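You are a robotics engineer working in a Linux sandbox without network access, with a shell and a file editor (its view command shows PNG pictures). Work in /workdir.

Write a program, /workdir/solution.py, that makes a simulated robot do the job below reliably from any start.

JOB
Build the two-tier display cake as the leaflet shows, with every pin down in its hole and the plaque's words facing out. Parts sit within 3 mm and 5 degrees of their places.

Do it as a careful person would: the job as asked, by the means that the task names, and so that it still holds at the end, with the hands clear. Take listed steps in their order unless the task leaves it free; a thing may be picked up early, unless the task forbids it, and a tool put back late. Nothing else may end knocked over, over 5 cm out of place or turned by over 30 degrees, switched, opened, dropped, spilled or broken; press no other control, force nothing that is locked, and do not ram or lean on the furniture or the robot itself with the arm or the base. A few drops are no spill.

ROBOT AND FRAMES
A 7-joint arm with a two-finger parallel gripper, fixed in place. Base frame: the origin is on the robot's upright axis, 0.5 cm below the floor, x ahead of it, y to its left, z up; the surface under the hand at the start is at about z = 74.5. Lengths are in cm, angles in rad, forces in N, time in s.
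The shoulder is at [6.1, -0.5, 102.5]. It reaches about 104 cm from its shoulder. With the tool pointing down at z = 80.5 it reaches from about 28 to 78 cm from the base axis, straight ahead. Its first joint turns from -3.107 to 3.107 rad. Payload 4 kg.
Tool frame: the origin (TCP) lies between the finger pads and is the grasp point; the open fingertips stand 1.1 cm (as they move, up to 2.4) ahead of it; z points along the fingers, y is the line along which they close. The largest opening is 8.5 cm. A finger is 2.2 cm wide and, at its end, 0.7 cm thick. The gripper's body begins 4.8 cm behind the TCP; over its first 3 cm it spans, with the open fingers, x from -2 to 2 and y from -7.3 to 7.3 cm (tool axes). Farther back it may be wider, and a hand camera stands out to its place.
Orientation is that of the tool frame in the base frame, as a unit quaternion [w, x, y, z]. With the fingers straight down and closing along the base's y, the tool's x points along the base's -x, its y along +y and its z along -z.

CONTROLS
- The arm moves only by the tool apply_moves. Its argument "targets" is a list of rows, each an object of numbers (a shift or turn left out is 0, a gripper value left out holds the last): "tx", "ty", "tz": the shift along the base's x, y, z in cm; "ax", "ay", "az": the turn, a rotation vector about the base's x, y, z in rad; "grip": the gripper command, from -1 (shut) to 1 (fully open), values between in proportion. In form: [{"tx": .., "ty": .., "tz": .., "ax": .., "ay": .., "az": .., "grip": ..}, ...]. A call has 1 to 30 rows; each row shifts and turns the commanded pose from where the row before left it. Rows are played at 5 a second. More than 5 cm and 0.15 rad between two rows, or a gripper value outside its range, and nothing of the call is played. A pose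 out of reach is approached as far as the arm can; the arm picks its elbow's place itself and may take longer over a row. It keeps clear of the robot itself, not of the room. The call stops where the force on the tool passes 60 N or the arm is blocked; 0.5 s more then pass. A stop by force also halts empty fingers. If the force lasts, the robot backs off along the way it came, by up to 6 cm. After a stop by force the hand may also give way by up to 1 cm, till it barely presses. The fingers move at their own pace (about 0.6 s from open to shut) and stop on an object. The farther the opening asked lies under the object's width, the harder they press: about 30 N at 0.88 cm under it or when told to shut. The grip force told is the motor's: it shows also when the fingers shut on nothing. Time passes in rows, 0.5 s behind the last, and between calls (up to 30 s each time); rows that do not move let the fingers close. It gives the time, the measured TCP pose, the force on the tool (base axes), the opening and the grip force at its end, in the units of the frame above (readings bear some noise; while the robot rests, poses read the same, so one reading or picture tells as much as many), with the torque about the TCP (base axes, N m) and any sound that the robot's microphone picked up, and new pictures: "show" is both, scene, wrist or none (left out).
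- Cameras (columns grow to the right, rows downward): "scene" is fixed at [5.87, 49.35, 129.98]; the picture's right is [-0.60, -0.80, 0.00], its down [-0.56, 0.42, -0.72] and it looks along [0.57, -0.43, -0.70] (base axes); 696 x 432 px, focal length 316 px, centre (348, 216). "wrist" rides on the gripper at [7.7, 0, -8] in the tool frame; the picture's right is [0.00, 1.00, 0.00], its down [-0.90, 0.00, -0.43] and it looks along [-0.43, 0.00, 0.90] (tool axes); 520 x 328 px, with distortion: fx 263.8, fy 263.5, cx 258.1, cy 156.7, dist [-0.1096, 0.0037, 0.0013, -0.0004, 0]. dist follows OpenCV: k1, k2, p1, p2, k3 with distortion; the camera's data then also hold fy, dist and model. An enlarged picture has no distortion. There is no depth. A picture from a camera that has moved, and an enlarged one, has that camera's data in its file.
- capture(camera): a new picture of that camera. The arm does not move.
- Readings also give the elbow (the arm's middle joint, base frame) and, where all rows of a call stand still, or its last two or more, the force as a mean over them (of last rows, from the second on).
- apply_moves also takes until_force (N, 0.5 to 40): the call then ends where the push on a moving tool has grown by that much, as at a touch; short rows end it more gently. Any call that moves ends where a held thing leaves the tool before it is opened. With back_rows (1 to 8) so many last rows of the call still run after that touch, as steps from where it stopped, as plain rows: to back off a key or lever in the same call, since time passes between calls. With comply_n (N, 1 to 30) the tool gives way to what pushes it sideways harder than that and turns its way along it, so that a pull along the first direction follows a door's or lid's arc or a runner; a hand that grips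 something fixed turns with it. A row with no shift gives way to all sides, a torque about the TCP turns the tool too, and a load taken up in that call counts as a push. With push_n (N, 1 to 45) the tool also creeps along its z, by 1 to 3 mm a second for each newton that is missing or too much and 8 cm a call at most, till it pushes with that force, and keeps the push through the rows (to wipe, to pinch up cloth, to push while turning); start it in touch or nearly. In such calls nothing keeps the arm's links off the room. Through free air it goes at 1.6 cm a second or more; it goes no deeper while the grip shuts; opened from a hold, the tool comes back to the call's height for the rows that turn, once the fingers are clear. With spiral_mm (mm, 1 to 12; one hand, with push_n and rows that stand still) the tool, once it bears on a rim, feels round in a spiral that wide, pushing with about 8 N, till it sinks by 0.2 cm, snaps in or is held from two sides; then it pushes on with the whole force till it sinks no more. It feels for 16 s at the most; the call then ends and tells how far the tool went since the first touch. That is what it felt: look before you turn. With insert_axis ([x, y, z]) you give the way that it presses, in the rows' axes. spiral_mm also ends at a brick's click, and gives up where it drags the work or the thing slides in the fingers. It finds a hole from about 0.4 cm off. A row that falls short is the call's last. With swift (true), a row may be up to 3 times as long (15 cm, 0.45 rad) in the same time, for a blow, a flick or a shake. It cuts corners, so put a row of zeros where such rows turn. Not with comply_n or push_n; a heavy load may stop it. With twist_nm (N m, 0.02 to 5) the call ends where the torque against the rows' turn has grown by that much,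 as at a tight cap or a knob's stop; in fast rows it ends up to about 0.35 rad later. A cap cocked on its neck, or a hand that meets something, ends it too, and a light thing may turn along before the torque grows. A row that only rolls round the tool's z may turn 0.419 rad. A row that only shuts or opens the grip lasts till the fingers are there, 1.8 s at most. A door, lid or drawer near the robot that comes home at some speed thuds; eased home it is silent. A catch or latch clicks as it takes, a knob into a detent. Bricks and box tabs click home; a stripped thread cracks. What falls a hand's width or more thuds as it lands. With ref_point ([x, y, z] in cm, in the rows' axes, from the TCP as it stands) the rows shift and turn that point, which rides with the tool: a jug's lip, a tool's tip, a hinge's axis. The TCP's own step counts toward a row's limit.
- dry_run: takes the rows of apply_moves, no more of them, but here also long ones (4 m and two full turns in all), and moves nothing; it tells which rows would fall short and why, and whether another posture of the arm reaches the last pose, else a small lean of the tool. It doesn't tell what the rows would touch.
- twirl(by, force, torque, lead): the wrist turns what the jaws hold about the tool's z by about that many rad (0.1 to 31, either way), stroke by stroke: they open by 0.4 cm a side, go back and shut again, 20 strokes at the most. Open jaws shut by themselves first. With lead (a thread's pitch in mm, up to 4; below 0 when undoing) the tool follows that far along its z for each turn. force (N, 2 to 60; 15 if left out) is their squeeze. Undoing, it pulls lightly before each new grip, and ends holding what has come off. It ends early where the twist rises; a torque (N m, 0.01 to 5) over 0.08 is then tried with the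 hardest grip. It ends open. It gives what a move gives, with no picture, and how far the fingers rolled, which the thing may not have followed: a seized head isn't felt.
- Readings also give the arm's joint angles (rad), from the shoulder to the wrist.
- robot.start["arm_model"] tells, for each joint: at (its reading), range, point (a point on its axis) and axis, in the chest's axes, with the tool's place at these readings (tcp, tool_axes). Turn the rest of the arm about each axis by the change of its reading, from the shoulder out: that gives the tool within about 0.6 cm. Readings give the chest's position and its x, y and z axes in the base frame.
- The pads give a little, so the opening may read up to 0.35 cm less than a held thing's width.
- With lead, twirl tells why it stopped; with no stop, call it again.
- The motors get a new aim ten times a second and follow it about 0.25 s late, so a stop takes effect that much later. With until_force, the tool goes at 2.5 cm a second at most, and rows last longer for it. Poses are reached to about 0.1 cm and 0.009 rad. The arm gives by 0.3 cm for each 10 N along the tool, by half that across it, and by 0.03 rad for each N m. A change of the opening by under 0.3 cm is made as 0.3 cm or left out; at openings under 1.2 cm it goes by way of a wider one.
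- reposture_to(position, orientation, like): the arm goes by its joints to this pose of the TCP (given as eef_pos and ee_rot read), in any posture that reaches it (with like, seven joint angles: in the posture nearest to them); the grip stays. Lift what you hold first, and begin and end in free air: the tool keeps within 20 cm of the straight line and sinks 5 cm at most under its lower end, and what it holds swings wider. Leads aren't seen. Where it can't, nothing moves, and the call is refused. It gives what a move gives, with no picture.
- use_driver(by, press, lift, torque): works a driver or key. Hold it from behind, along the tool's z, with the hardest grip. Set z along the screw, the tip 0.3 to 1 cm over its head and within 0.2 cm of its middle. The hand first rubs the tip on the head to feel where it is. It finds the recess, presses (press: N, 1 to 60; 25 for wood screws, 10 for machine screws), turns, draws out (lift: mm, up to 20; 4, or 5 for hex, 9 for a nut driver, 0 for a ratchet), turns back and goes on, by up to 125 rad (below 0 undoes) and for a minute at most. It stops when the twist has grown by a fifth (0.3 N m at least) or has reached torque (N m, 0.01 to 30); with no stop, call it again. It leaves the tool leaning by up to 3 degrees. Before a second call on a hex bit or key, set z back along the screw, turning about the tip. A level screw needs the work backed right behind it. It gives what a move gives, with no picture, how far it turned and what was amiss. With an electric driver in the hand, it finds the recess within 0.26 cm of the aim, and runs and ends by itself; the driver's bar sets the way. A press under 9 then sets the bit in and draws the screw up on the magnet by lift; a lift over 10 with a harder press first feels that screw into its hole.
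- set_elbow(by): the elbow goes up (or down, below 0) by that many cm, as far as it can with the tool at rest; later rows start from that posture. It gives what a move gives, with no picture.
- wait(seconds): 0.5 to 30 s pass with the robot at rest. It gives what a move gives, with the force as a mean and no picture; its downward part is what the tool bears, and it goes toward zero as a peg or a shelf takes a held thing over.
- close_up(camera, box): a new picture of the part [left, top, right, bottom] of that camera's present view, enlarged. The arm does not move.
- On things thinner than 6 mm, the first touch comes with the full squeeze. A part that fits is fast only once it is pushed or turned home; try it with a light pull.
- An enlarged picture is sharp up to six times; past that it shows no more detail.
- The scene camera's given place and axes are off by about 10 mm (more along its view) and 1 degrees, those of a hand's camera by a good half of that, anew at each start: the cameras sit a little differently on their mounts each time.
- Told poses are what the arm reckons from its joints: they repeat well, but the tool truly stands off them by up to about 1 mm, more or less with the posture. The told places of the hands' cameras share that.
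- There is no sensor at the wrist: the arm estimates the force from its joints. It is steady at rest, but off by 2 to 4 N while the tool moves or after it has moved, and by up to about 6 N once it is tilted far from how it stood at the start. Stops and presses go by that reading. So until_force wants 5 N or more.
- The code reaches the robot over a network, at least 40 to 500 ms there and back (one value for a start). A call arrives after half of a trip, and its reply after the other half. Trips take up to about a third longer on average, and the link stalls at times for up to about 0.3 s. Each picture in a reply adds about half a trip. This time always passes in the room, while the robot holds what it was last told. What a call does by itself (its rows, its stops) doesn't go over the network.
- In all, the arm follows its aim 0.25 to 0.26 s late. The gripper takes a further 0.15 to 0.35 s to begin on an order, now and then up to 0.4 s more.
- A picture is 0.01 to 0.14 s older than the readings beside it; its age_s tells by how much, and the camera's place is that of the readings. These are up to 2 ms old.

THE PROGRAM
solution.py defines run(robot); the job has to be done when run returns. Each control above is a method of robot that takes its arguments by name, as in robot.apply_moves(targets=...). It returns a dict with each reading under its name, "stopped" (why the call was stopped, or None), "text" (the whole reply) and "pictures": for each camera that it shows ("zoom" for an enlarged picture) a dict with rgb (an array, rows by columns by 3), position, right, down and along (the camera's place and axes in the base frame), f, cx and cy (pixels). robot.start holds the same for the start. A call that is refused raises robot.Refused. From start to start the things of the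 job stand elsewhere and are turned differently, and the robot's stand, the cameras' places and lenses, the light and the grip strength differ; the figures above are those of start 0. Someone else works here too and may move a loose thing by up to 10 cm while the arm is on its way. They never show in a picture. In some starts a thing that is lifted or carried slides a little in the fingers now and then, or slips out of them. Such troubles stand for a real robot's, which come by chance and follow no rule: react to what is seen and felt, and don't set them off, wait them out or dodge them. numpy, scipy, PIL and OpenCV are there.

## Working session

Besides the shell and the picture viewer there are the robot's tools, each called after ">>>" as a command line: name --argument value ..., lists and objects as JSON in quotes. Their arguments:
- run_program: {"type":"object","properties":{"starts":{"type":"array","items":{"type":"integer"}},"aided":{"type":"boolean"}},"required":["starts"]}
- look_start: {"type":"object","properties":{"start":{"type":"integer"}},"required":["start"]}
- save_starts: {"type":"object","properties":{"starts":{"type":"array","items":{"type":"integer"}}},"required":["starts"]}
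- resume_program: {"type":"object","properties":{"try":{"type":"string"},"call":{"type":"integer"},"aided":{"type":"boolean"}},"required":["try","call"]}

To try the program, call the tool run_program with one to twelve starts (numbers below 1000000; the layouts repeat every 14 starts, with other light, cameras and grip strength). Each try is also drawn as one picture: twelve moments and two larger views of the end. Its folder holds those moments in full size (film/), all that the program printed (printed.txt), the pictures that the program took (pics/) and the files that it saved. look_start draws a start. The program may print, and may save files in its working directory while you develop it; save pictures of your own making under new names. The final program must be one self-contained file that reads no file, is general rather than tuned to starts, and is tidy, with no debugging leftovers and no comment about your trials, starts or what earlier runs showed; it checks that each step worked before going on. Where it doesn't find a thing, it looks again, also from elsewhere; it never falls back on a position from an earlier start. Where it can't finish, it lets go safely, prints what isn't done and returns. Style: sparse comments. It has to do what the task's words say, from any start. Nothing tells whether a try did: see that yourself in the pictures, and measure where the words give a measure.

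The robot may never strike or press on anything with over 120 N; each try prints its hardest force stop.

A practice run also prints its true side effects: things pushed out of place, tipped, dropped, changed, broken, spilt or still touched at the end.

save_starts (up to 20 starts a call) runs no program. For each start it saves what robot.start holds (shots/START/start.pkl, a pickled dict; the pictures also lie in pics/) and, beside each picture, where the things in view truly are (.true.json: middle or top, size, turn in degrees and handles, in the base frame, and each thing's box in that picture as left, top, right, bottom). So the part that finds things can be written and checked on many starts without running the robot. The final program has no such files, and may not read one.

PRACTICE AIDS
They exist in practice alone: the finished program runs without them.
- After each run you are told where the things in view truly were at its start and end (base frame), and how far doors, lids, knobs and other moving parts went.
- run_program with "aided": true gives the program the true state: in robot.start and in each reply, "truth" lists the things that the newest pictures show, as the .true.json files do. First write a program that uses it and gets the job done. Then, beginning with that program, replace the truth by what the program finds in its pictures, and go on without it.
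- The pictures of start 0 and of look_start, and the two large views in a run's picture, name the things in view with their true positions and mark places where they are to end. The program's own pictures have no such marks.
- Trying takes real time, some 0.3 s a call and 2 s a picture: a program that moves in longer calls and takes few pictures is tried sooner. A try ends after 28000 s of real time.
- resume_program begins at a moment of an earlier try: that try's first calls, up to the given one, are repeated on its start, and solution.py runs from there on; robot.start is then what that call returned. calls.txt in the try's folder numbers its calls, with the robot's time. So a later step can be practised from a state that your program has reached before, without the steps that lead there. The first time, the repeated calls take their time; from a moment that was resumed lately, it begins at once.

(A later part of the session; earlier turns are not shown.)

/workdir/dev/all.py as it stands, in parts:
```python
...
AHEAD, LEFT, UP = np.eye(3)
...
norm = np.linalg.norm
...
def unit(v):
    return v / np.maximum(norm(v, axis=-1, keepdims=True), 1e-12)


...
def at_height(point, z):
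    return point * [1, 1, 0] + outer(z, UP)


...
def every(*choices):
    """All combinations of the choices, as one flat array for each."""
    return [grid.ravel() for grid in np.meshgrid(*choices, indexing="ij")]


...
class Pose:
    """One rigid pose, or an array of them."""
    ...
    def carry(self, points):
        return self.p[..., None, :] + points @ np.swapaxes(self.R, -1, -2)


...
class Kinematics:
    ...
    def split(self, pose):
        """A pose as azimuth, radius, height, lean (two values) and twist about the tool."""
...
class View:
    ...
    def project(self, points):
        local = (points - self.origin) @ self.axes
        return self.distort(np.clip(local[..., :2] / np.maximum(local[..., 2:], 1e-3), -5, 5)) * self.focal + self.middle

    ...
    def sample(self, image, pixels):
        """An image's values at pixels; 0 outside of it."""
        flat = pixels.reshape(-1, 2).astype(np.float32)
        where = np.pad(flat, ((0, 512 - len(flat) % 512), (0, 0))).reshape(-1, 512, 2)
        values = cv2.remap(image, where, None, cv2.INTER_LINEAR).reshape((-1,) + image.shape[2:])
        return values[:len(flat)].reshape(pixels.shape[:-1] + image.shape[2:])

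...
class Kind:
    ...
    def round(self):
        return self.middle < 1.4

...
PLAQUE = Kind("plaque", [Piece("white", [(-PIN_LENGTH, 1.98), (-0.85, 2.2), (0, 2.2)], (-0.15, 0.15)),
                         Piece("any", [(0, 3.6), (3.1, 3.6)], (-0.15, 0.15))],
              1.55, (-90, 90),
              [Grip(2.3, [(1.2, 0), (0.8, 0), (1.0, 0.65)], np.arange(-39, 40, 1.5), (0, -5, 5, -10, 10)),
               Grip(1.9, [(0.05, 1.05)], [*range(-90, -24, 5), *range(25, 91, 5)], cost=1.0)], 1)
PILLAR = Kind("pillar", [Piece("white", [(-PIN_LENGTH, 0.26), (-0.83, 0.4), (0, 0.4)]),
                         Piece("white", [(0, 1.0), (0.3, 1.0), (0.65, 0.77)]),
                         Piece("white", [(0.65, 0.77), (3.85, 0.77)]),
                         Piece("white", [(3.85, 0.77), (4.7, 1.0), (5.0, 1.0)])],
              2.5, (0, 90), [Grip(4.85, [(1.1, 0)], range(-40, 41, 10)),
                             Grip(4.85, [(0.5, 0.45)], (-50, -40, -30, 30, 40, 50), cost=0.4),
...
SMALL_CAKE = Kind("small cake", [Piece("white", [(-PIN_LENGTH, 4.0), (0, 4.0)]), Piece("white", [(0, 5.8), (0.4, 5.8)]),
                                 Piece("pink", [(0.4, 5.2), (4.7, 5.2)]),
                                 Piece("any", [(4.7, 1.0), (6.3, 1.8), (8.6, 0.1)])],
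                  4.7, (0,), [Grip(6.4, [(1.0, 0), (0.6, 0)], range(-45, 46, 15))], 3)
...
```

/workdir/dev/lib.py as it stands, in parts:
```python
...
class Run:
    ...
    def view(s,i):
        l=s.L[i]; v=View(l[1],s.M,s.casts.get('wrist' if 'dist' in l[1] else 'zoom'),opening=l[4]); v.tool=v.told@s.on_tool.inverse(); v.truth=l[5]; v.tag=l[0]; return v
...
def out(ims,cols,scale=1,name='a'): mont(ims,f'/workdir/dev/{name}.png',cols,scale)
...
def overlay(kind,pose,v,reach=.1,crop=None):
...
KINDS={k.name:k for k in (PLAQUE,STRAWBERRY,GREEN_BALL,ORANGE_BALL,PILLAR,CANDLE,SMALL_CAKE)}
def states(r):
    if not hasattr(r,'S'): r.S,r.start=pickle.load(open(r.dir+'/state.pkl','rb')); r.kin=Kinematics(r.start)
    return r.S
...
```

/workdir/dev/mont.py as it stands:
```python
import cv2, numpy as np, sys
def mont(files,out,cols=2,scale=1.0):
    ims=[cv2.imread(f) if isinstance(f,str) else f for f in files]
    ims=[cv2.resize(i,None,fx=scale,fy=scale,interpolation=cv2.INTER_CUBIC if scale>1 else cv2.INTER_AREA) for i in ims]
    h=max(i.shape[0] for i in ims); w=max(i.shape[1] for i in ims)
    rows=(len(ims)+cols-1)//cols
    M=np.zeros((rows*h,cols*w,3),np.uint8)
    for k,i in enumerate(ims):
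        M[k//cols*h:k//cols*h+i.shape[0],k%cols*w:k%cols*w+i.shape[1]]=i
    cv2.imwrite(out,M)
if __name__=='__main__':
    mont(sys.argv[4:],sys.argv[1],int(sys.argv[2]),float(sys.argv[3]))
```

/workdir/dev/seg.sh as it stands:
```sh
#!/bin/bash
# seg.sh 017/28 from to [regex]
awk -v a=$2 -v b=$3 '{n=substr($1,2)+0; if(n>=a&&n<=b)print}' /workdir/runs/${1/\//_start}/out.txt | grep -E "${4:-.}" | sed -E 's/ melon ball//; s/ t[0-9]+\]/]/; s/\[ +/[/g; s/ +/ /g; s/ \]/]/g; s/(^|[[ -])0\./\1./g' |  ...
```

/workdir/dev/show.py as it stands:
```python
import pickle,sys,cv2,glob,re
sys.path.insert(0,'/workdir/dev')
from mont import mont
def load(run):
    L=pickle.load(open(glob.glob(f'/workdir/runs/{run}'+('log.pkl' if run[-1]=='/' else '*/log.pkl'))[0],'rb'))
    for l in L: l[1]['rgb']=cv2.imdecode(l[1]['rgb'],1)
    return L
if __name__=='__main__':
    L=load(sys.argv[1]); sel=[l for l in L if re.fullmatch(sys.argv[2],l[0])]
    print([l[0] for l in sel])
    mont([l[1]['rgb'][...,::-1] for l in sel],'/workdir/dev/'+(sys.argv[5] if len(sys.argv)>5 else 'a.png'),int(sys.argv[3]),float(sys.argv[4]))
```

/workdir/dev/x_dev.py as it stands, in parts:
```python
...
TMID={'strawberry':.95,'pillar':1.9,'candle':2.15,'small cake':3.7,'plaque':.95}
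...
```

```bash
cd /workdir && dev/seg.sh 021/34 78 134 'measured|seated|plan|felt' | cut -c1-120;  dev/seg.sh 021/34 250 275 'felt|seated|track|press' | cut -c1-140; dev/seg.sh 021/34 150 183 track; cat > dev/t2.py <<'E'
from lib import *
r=Run('021_start34'); S=states(r); ims=[]
s=[x for x in S if x['n']==77 and x['tag']=='measured'][0]; p=Pose(*s['part'][0][1]); print(p.x, [Pose(*x['part'][0][1]).x for x in S if x['tag']=='measured' and x['part'][0][0]=='plaque'])
ims+=[overlay(PLAQUE,p,r.view(i),crop=300) for i in (29,30,31,32)]
ims+=[overlay(PLAQUE,None,r.view(i),crop=300) for i in (54,355)]
r=Run('021_start40'); S=states(r); s=[x for x in S if x['n']==541 and x['tag']=='measured'][0]; p=Pose(*s['part'][0][1])
ims+=[overlay(PILLAR,p,r.view(i),crop=300) for i in (172,173)]+[overlay(PILLAR,None,r.view(208),crop=300)]
r=Run('021_start38'); ims+=[overlay(PILLAR,None,r.view(i),crop=300) for i in (216,218)]
r=Run('021_start29'); ims+=[overlay(PILLAR,None,r.view(i),crop=300) for i in (181,)]
out(ims,4)
E
python3 dev/t2.py
```

```text
[88 p34] felt [.08 -.06 -.09] True F[.5 -.4 .5]
[96 p37] measured plaque [68.17 21.72 78.79] tilt .1 3
[96 p37] plan cost 3.31 lean 13 gamma -9 skew -10 gc .31 room 1.3 seat [10.8 . -5.6]
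[109 p41] felt [-.07 .18 .45] True F[-1.3 2.1 .9]
[113 p42] seated True plaque [54.44 58.52 78.53] tilt .0 [-. -.07 .09]
[119 p45] measured strawberry [41.81 71.3 76.17] tilt 112.8 <true [.11 .09 -.07] tilt 111> 3
[119 p45] plan cost 7.44 lean 29 gamma -142 skew 0 gc .62 room 1.3 HOP [58.63 .14 76.12] tilt 87.0
[131 p47] felt [.01 .02 -.2] True F[-.1 1.4 -3.4]
[251 p89] track 11 12 [.03 .01 .06] [.02 .02 .02 .03]
[253 p89] felt [-.03 .01 1.28] True F[.2 . -1.8]
[257 p91] track 11 12 [-.01 -.01 .07] [.02 .02 .02 .02]
[259 p91] felt [-.04 .03 .16] True F[2. .2 -2.]
[260 p91] press [-.03 .05 .16] F[-1. -1.2 7.]
[263 p92] seated True strawberry [39.09 55.24 83.9] tilt .0 <true [.21 .06 -.15] tilt 0> [.07 .03 .02]
[151 p54] track 10 12 [.11 -. .06] [.02 .02 .02 .03]
[157 p56] track 12 12 [.06 .03 .06] [.02 .02 .03 .03]
[163 p58] track 12 12 [.03 .01 .07] [.02 .03 .03 .05]
[169 p60] track 11 12 [-.02 .01 .04] [.02 .02 .02 .03]
[175 p62] track 12 12 [. -. .05] [.03 .03 .03 .07]
[181 p64] track 10 12 [-.01 -.03 .09] [.02 .02 .02 .02]
[-0.82 -0.58 -0.  ] [array([-0.99, -0.15, -0.  ]), array([-0.82, -0.58, -0.  ]), array([ 0.99,  0.15, -0.  ])]
```

View /workdir/dev/a.png

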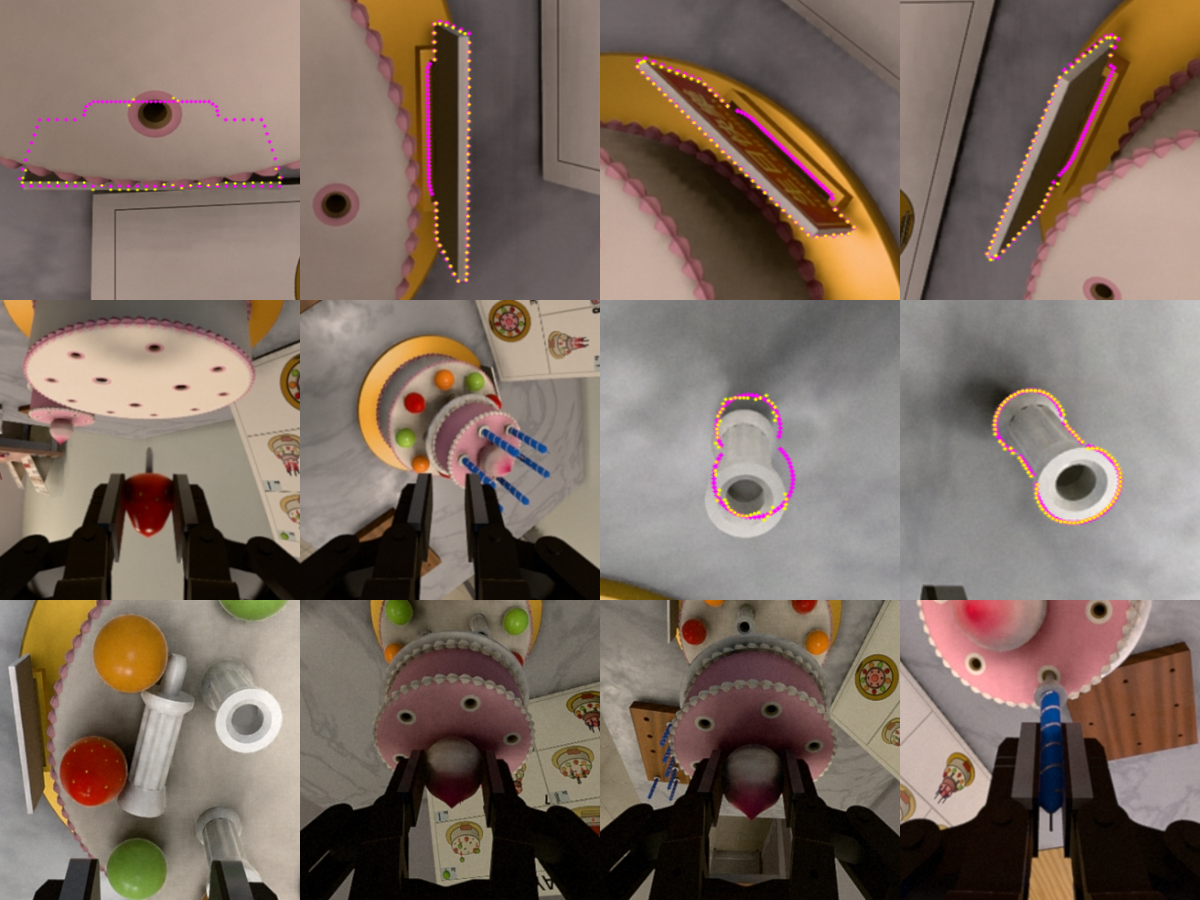

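```bash
cd /workdir && cat > dev/t_bias.py <<'E'
from lib import *
import re
TN={'strawberry':'wax strawberry','small cake':'small display'}; TMID={'strawberry':.95,'pillar':1.9,'candle':2.15,'small cake':3.7,'plaque':.95}
rows={}
for d in sorted(glob.glob(f'/workdir/runs/{sys.argv[1]}*')):
    r=Run(os.path.basename(d)); S=states(r); felt=[(int(l[1:].split()[0]),float(re.findall(r'\[([^\]]*)\]',l)[1].split()[2])) for l in open(d+'/out.txt') if ' felt ' in l]
    first=False
    for a,b in zip(S,S[1:]):
        if a['tag']=='plan': first=True
        if a['tag']=='in hand' and b['tag']=='track' and b['n']==a['n']+1 and first:
            first=False
            k=KINDS[a['part'][0][0]]; p=Pose(*a['part'][0][1]); tool=Pose(*a['arm'][0]); A=np.column_stack([unit(np.cross(UP,tool.y)),unit(at_height(tool.y,0)),UP]); g=round(np.degrees(np.arcsin(-tool.x[2])))
            c=p.p+p.z*TMID.get(k.name,.7); T=[(t['centre']-c)@A for t in r.L[a['pic']][5] or [] if TN.get(k.name,k.name) in t['name'] and norm(t['centre']-c)<1.5]
            C=[(t['centre']+3.9*UP-b['cake'][0])@A for t in r.L[b['pic']][5] or [] if 'large' in t['name']]
            h=[x for n,x in felt if b['n']<n<b['n']+4]
            if T and C and h: rows.setdefault(('fruit',g//10*10) if k.round else (k.name,0),[]).append(np.r_[T[0],C[0],T[0]-C[0],h[0]>.72])
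            if h and h[0]>.72 and k is not SMALL_CAKE: print(d[-11:],a['n'],k.name[:6],g,h[0],T and C and T[0]-C[0])
for k,x in sorted(rows.items()): print(k,len(x),np.mean(x,0),np.std(x,0)[6:9])
E
python3 dev/t_bias.py '0[12][81]_start[234]' 2>&1 | tail -32; cat > dev/t2.py <<'E'
from lib import *
F=[];B=[]
for d in sorted(glob.glob('/workdir/runs/0[12][781]_start[234]*')):
    r=Run(os.path.basename(d))
    for s in states(r):
        if s['tag']=='measured' and s['part'][0][0]=='plaque':
            p=Pose(*s['part'][0][1]); pts=p.carry(np.stack(every([0],np.linspace(-3,3,25),np.linspace(.6,2.5,9)),-1))
            for i in range(s['pic']-2,s['pic']+1):
                v=r.view(i); f=unit(v.origin-p.p)@p.x; c=v.sample(v.rgb,v.project(pts+.15*np.sign(f)*p.x)); red=np.percentile((c[:,0]-c[:,1])/(c[:,0]+c[:,1]+.02),70)
                if d.endswith('021_start34') and s['n']==77: f=-f
                (F if f>0 else B).append((round(abs(f),2),round(float(red),2)))
print(np.array(sorted(F,key=lambda x:x[1])[:8]).T,len(F)); print(np.array(sorted(B,key=lambda x:-x[1])[:8]).T,len(B))
E
python3 dev/t2.py
```

```text
018_start30 664 candle -10 1.45 []
021_start29 549 candle 10 0.93 [-0.08 -0.06 -0.09]
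021_start34 150 strawb 56 1.26 [-0.15 -0.07 -0.1 ]
021_start34 244 strawb 55 1.28 [-0.08 -0.02 -0.09]
021_start34 301 strawb 56 1.22 [-0.22 -0.05 -0.05]
021_start34 453 green  35 1.07 [ 0.23 -0.   -0.15]
021_start36 58 plaque -3 1.18 []
021_start36 360 green  25 1.3 [ 0.18  0.01 -0.03]
021_start37 106 strawb 55 1.29 [-0.05  0.09  0.04]
021_start38 103 strawb 55 1.17 [-0.12  0.03 -0.08]
021_start38 223 strawb 50 1.18 [-0.15 -0.04  0.11]
021_start40 383 green  23 1.31 [ 0.13  0.02 -0.03]
021_start40 491 orange 55 1.37 [ 0.17  0.01 -0.09]
021_start40 552 pillar 10 0.88 [0.36 0.01 0.29]
('candle', 0) 13 [-0.01  0.03 -0.    0.02  0.04 -0.01 -0.02 -0.01  0.01  0.08] [0.06 0.08 0.1 ]
('fruit', 20) 6 [ 0.1  -0.03 -0.04  0.    0.    0.    0.1  -0.03 -0.04  0.33] [0.05 0.06 0.05]
('fruit', 30) 20 [ 0.07  0.01 -0.04 -0.02 -0.    0.    0.09  0.01 -0.04  0.05] [0.1  0.05 0.07]
('fruit', 40) 19 [ 0.11  0.01 -0.05 -0.    0.02  0.    0.12 -0.01 -0.05  0.  ] [0.09 0.08 0.05]
('fruit', 50) 69 [ 0.03  0.01  0.   -0.    0.02  0.02  0.04 -0.01 -0.01  0.1 ] [0.11 0.07 0.08]
('pillar', 0) 27 [ 0.08 -0.01  0.04  0.01 -0.02 -0.01  0.08  0.01  0.05  0.04] [0.09 0.07 0.08]
('small cake', 0) 8 [ 0.02  0.   -0.02  0.01  0.05 -0.03  0.01 -0.05  0.01  0.62] [0.09 0.07 0.06]
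[[0.04 0.07 0.09 0.09 0.12 0.12 0.27 0.11]
 [0.17 0.2  0.22 0.22 0.24 0.25 0.26 0.3 ]] 63
[[0.2  0.1  0.18 0.19 0.17 0.19 0.2  0.04]
 [0.13 0.12 0.12 0.12 0.11 0.11 0.1  0.08]] 54
```

```bash
cd /workdir && wc -l dev/src/*.py && cat dev/src/90_job.py
```

```text
   128 dev/src/10_base.py
   157 dev/src/20_arm.py
   202 dev/src/30_view.py
   261 dev/src/40_shape.py
    94 dev/src/50_chart.py
    92 dev/src/60_move.py
   101 dev/src/70_cake.py
   158 dev/src/72_find.py
   110 dev/src/74_measure.py
   181 dev/src/76_scene.py
   139 dev/src/80_plan.py
   116 dev/src/85_survey.py
   309 dev/src/90_job.py
  2048 total
# ---------------------------------------------------------------- handling

SQUEEZE = 0.9
HOVER = 7.0
PROBES = [(0, 0), (0, 0), (0.25, 0), (-0.25, 0), (0, 0.25), (0, -0.25)]


def way_up(tool):
    """Upward, along the faces of the pads."""
    return unit(UP - tool.y * tool.y[2])


def centred(kind, in_tool, grasp):
    """A part's pose in the tool frame once the pads have pushed it into line."""
    due = grasp.tool.inverse()
    turn = np.eye(3) if kind.round else rot(swing(in_tool.z, in_tool.z * [1, 0, 1]))
    return kind.about(np.where(LEFT > 0, kind.centre(due), kind.centre(in_tool)), turn @ in_tool.R)


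class Hand:
    """Takes, carries and sets down one part at a time."""

    def __init__(self, surveyor):
        self.surveyor, self.mover, self.scene = surveyor, surveyor.mover, surveyor.scene
        self.arm, self.camera, self.kin = surveyor.arm, surveyor.camera, surveyor.kin
        self.part = self.grasp = self.as_taken = None
        self.pin_seen = False

    def held_pose(self):
        return self.arm.pose @ self.grasp.tool.inverse()

    def hold(self, part, grasp):
        self.part, self.grasp = part, grasp
        self.arm.load = grasp.tool.inverse().carry(part.kind.points) if part else NOTHING

    def go_above(self, tool, relief):
        stops = self.kin.drawn_in(tool.shifted(outer([4.0, 6.0, 8.0, 11.0], way_up(tool))))
        roomy = relief.roomy(stops, self.arm.opening, self.arm.load)
        self.mover.travel(stops[roomy.argmax() if roomy.any() else 2], relief)

    def rise(self, heights, way):
        self.arm.play(self.kin.drawn_in(self.arm.pose.shifted(outer(heights, way)), 0.4))

    def grip(self, part, plan):
        arm, kind, tool = self.arm, part.kind, plan.tool
        arm.set_opening(plan.grasp.width + plan.room)
        self.go_above(tool, self.scene.relief())
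        above = arm.pose
        try:
            if not arm.slide(tool.shifted(2.5 * way_up(tool)), until_force=12):
                raise Setback(f"something is in the way to a {kind.name}")
            view = self.camera.close(part.centre, kind.reach + 0.7)
            seen = refit(kind, part.pose, [view], [0.1, 0.1, 0.03, 0.005, 0.005, 0.005], sunk=part.pose.z[2] > 0.9)
            if seen is None:
                raise Setback(f"a {kind.name} has been moved")
            shift = kind.centre(seen) - part.centre
            trace("last look", shift @ tool.R)
            part.pose, tool = part.pose.shifted(shift), tool.shifted(shift)
            arm.play(tool.shifted(outer(np.linspace(2.3, 0, 8), way_up(tool))), until_force=8)
            if norm(arm.pose.p - tool.p) > 0.5:
                raise Setback(f"the fingers did not get down to a {kind.name}")
            if arm.stopped:
                arm.slide(arm.pose.shifted(0.2 * UP))
            arm.set_opening(plan.grasp.width - SQUEEZE)
            trace("gripped", arm.opening, plan.grasp.width, (arm.pose.p - tool.p) @ tool.R)
            if abs(arm.opening - plan.grasp.width + 0.05) > 0.45:
                arm.set_opening(max(arm.opening, plan.grasp.width) + plan.room)
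                raise Setback(f"the fingers missed a {kind.name}")
        except Setback:
            arm.slide(above)
            raise
        self.scene.loose.remove(part)
        self.hold(part, Grasp(centred(kind, arm.pose.inverse() @ part.pose, plan.grasp).inverse(), plan.grasp.width))
        self.as_taken, self.pin_seen = self.grasp, False

    def lift(self):
        self.rise([0.3, 0.7, 1.2, 1.8, 2.8, 4.0], UP)
        self.check_grasp()

    def has_part(self):
        if self.part and self.arm.slipped:
            self.arm.set_opening(self.grasp.width - SQUEEZE)
        if self.part and self.arm.opening < self.grasp.width - 0.55:
            self.hold(None, None)
        return self.part is not None

    def check_grasp(self):
        """Sees how the part lies in the fingers now."""
        arm, kind = self.arm, self.part.kind
        if not self.has_part():
            raise Setback(f"a {kind.name} slipped out of the fingers")
        view = self.camera.close(kind.centre(self.held_pose()), kind.reach + 0.5)
        pose = arm.pose @ self.as_taken.tool.inverse()
        seen = refit_held(kind, pose, view)
        trace("in hand", Part(kind, seen or pose), seen and (kind.centre(seen) - kind.centre(pose)) @ arm.pose.R, seen and np.degrees(rotvec(seen.R @ pose.R.T) @ arm.pose.R))
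        if seen:
            self.hold(self.part, Grasp(seen.inverse() @ arm.pose, self.grasp.width))
        self.pin_seen |= not kind.round or pin_evidence(kind, self.held_pose()[None], view)[0] > 0.05

    def planner(self):
        return Planner(self.kin, self.scene, self.part, spare=0.4)

    def feel_down(self, pose, start, end):
        """Lowers the held part between two heights above a pose; gives the height at which it touched, or None."""
        arm, tool = self.arm, pose @ self.grasp.tool
        above = tool.shifted(max(arm.pose.p[2] - tool.p[2] - 4.5, start + 1) * UP)
        if arm.play([*line(arm.pose, above, 2), *line(above, tool.shifted((start + 0.1) * UP), 2)], until_force=12):
            arm.play(tool.shifted(outer(np.arange(start, end, -0.12), UP)), until_force=6)
        trace("felt", arm.pose.p - tool.p, bool(arm.stopped), "F")
        height = arm.pose.p[2] - tool.p[2]
        if not arm.stopped and height > end + 0.35:
            arm.slide(arm.pose.shifted((height - end) * UP))
            return height + 0.1
        return height if arm.stopped else None

    def lands(self, pose, start):
        """Lowers the held part to a pose; lifts it again unless it is borne there."""
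        height = self.feel_down(pose, start, -1.0)
        if height is not None and height < 0.72:
            return True
        self.rise([0.6, 1.2, 2.0, 3.0, 4.0], UP)
        return False

    def let_go(self):
        arm = self.arm
        arm.set_opening(max(arm.opening, self.grasp.width) + RELEASE_ROOM)
        self.hold(None, None)
        self.rise([0.4, 1.0, 1.8, 2.8, 4.2, 6.0], way_up(arm.pose))

    def put_down(self, first_choice):
        kind, planner = self.part.kind, self.planner()
        for rest in planner.places_to_put_down(self.grasp, first_choice):
            self.go_above(rest @ self.grasp.tool, planner.relief)
            if self.lands(rest, 0.6 if rest.z[2] < 0.9 else PIN_LENGTH + 0.4):
                self.scene.loose.insert(0, Part(kind, rest))
                return self.let_go()
            self.check_grasp()
        raise Setback(f"there is no place to put a {kind.name} down")

    def hover(self, seat, turn):
        """Brings the part over its seat and looks at both; gives the pose that the part is to take."""
        scene, kind = self.scene, self.part.kind
        for looked_around in (False, True):
            planner = self.planner()
            cost, turned = planner.seating((scene.pose_of(seat) @ Pose(R=rot_z(turn)))[None], self.grasp[None])
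            if cost.min() == np.inf:
                raise Setback(f"a {kind.name} cannot be seated as it is held")
            on_cake = scene.cake.inverse() @ turned[0, 0]
            above = (turned[0, 0] @ self.grasp.tool).shifted((HOVER - min(seat.place[2], 0)) * UP)
            self.mover.travel(self.kin.drawn_in(above), planner.relief)
            self.check_grasp()
            if scene.track_cake([self.camera.wide()]) or looked_around:
                return scene.cake @ on_cake
            self.surveyor.find_cake_again()

    def pins_meet_pillars(self, goal):
        """Feels whether the small cake's hidden pins, turned a little aside, come down on the pillars' rims."""
        aside = goal @ Pose(R=rot_z(rad(13.5)))
        height = self.feel_down(aside, PIN_LENGTH + 0.4, 0.2)
        self.arm.slide((aside @ self.grasp.tool).shifted((PIN_LENGTH + 0.6) * UP), 0.5)
        return height is not None and height > 0.5

    def insert(self, seat):
        arm, kind, turn = self.arm, self.part.kind, 0.0
        for along, across in PROBES:
            goal = self.hover(seat, turn)
            if not self.pin_seen:
                raise Setback(f"the pin of a {kind.name} does not point down")
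            above = arm.pose
            goal = goal.shifted(along * unit(np.cross(UP, above.y)) + across * unit(at_height(above.y, 0)))
            if kind is SMALL_CAKE and not self.pins_meet_pillars(goal):
                turn += rad(60)
            elif self.lands(goal, PIN_LENGTH + 0.4):
                break
        else:
            raise Setback(f"a {kind.name} does not go into its seat")
        self.press_home(seat, goal)

    def press_home(self, seat, goal):
        """Pushes the held part down gently as long as it gives way, lets go, and sees whether it sits."""
        arm, kind, tool = self.arm, self.part.kind, goal @ self.grasp.tool
        for _ in range(5):
            height = arm.pose.p[2]
            arm.slide(Pose(at_height(tool.p, height - (0.5 if kind is CANDLE else 0.65)), tool.R), 0.2)
            trace("press", arm.pose.p - tool.p, "F")
            if height - arm.pose.p[2] < 0.1:
                break
        self.let_go()
        view = self.camera.close(kind.centre(goal), kind.reach + 0.7)
        pose = refit(kind, goal, [view], [0.05, 0.05, 0.2, 0.01, 0.01, 0.01], sunk=True)
        seat.filled = pose is not None and self.scene.is_home(seat, pose)
        trace("seated", seat.filled, Part(kind, goal), pose and pose.p - goal.p)
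        if not seat.filled:
            self.scene.loose.insert(0, Part(kind, goal))


# ---------------------------------------------------------------- the job

class Builder:
    """Works through the leaflet."""

    def __init__(self, surveyor):
        self.surveyor, self.scene, self.hand = surveyor, surveyor.scene, Hand(surveyor)

    def plan(self, part, seats):
        plan = Planner(self.surveyor.kin, self.scene, part).plan(seats)
        if plan.cost > 8:
            tight = Planner(self.surveyor.kin, self.scene, part, spare=0.6).plan(seats)
            plan = tight if tight.cost + 3 < plan.cost else plan
        trace("plan", plan)
        return plan

    def advance(self, seats):
        """Takes one part a step closer to one of some empty seats of its kind."""
        scene, hand, kind = self.scene, self.hand, seats[0].kind
        part = next((part for part in scene.loose if part.kind is kind), None)
        if part is None:
            raise Setback(f"no loose {kind.name} is in sight")
        self.surveyor.measure(part)
        scene.loose.remove(part)
        seat = scene.seat_under(kind, part.pose)
        if seat and scene.is_home(seat, part.pose):
            seat.filled = True
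            return
        scene.loose.append(part)
        plan = self.plan(part, [seat] if seat else seats)
        if plan.cost == np.inf:
            seat, (part, plan) = None, self.obstacle_beside(part, seats)
        hand.grip(part, plan)
        if seat:
            return hand.press_home(seat, Pose(scene.pose_of(seat).p, rot(swing(part.pose.z, UP)) @ part.pose.R))
        hand.lift()
        if plan.seat:
            return hand.insert(plan.seat)
        hand.put_down(plan.rest)

    def obstacle_beside(self, part, seats):
        """A neighbour of a part that can be moved away, with the plan for that."""
        for other in sorted(self.scene.loose, key=lambda other: flat_distance(other.centre, part.centre)):
            if other is not part and flat_distance(other.centre, part.centre) < 7 + other.kind.reach:
                self.surveyor.measure(other)
                if (plan := self.plan(other, seats if other.kind is part.kind else [])).cost < np.inf:
                    return other, plan
        raise Setback(f"a {part.kind.name} cannot be gripped where it lies")

    def recover(self):
        if self.hand.has_part():
            self.hand.put_down(self.hand.part.pose)
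        self.surveyor.survey()

    def fill(self, kind):
        seats, setback = [seat for seat in self.scene.seats if seat.kind is kind], None
        for _ in range(8 + 5 * len(seats)):
            empty = [seat for seat in seats if not seat.filled]
            if not empty:
                return
            try:
                if setback:
                    self.recover()
                setback = self.advance(empty)
            except Setback as error:
                setback = error
                trace("SETBACK", error)
        raise Setback(setback or f"a {kind.name} could not be seated")

    def undone(self):
        return [seat for seat in self.scene.seats if not seat.filled]

    def build(self):
        for _ in range(3):
            for kind in dict.fromkeys(seat.kind for seat in self.undone()):
                self.fill(kind)
            self.surveyor.inspect()
            if not self.undone():
                return

    def withdraw(self):
        """Sets down whatever is still held and takes the hand away from the cake."""
        hand, scene = self.hand, self.scene
        with suppress(Setback):
            if hand.has_part():
                hand.put_down(hand.part.pose)
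        for spot in scene.open_spots(None, hand.kin.shoulder):
            with suppress(Setback):
                above = Pose(spot + 24 * UP, rot_z(bearing(spot - hand.kin.shoulder)) @ TOOL_DOWN)
                hand.mover.travel(hand.kin.drawn_in(above), scene.relief())
                if hand.has_part():
                    hand.arm.slide(Pose(spot, above.R), 0.4, until_force=6)
                    hand.let_go()
                return


def run(robot):
    arm = Arm(robot)
    surveyor = Surveyor(Mover(arm, Camera(robot, arm), Kinematics(robot.start)))
    try:
        surveyor.set_up(View(robot.start["pictures"]["scene"], Mount()))
    except Setback as error:
        return print(f"Nothing is done: {error}.")
    trace("scene", surveyor)
    builder = Builder(surveyor)
    try:
        builder.build()
    except Setback as error:
        print(f"Stopped: {error}.")
    finally:
        builder.withdraw()
    missing = ", ".join(seat.kind.name for seat in builder.undone())
    print(f"Not in place: {missing}." if missing else "The cake is built.")
```

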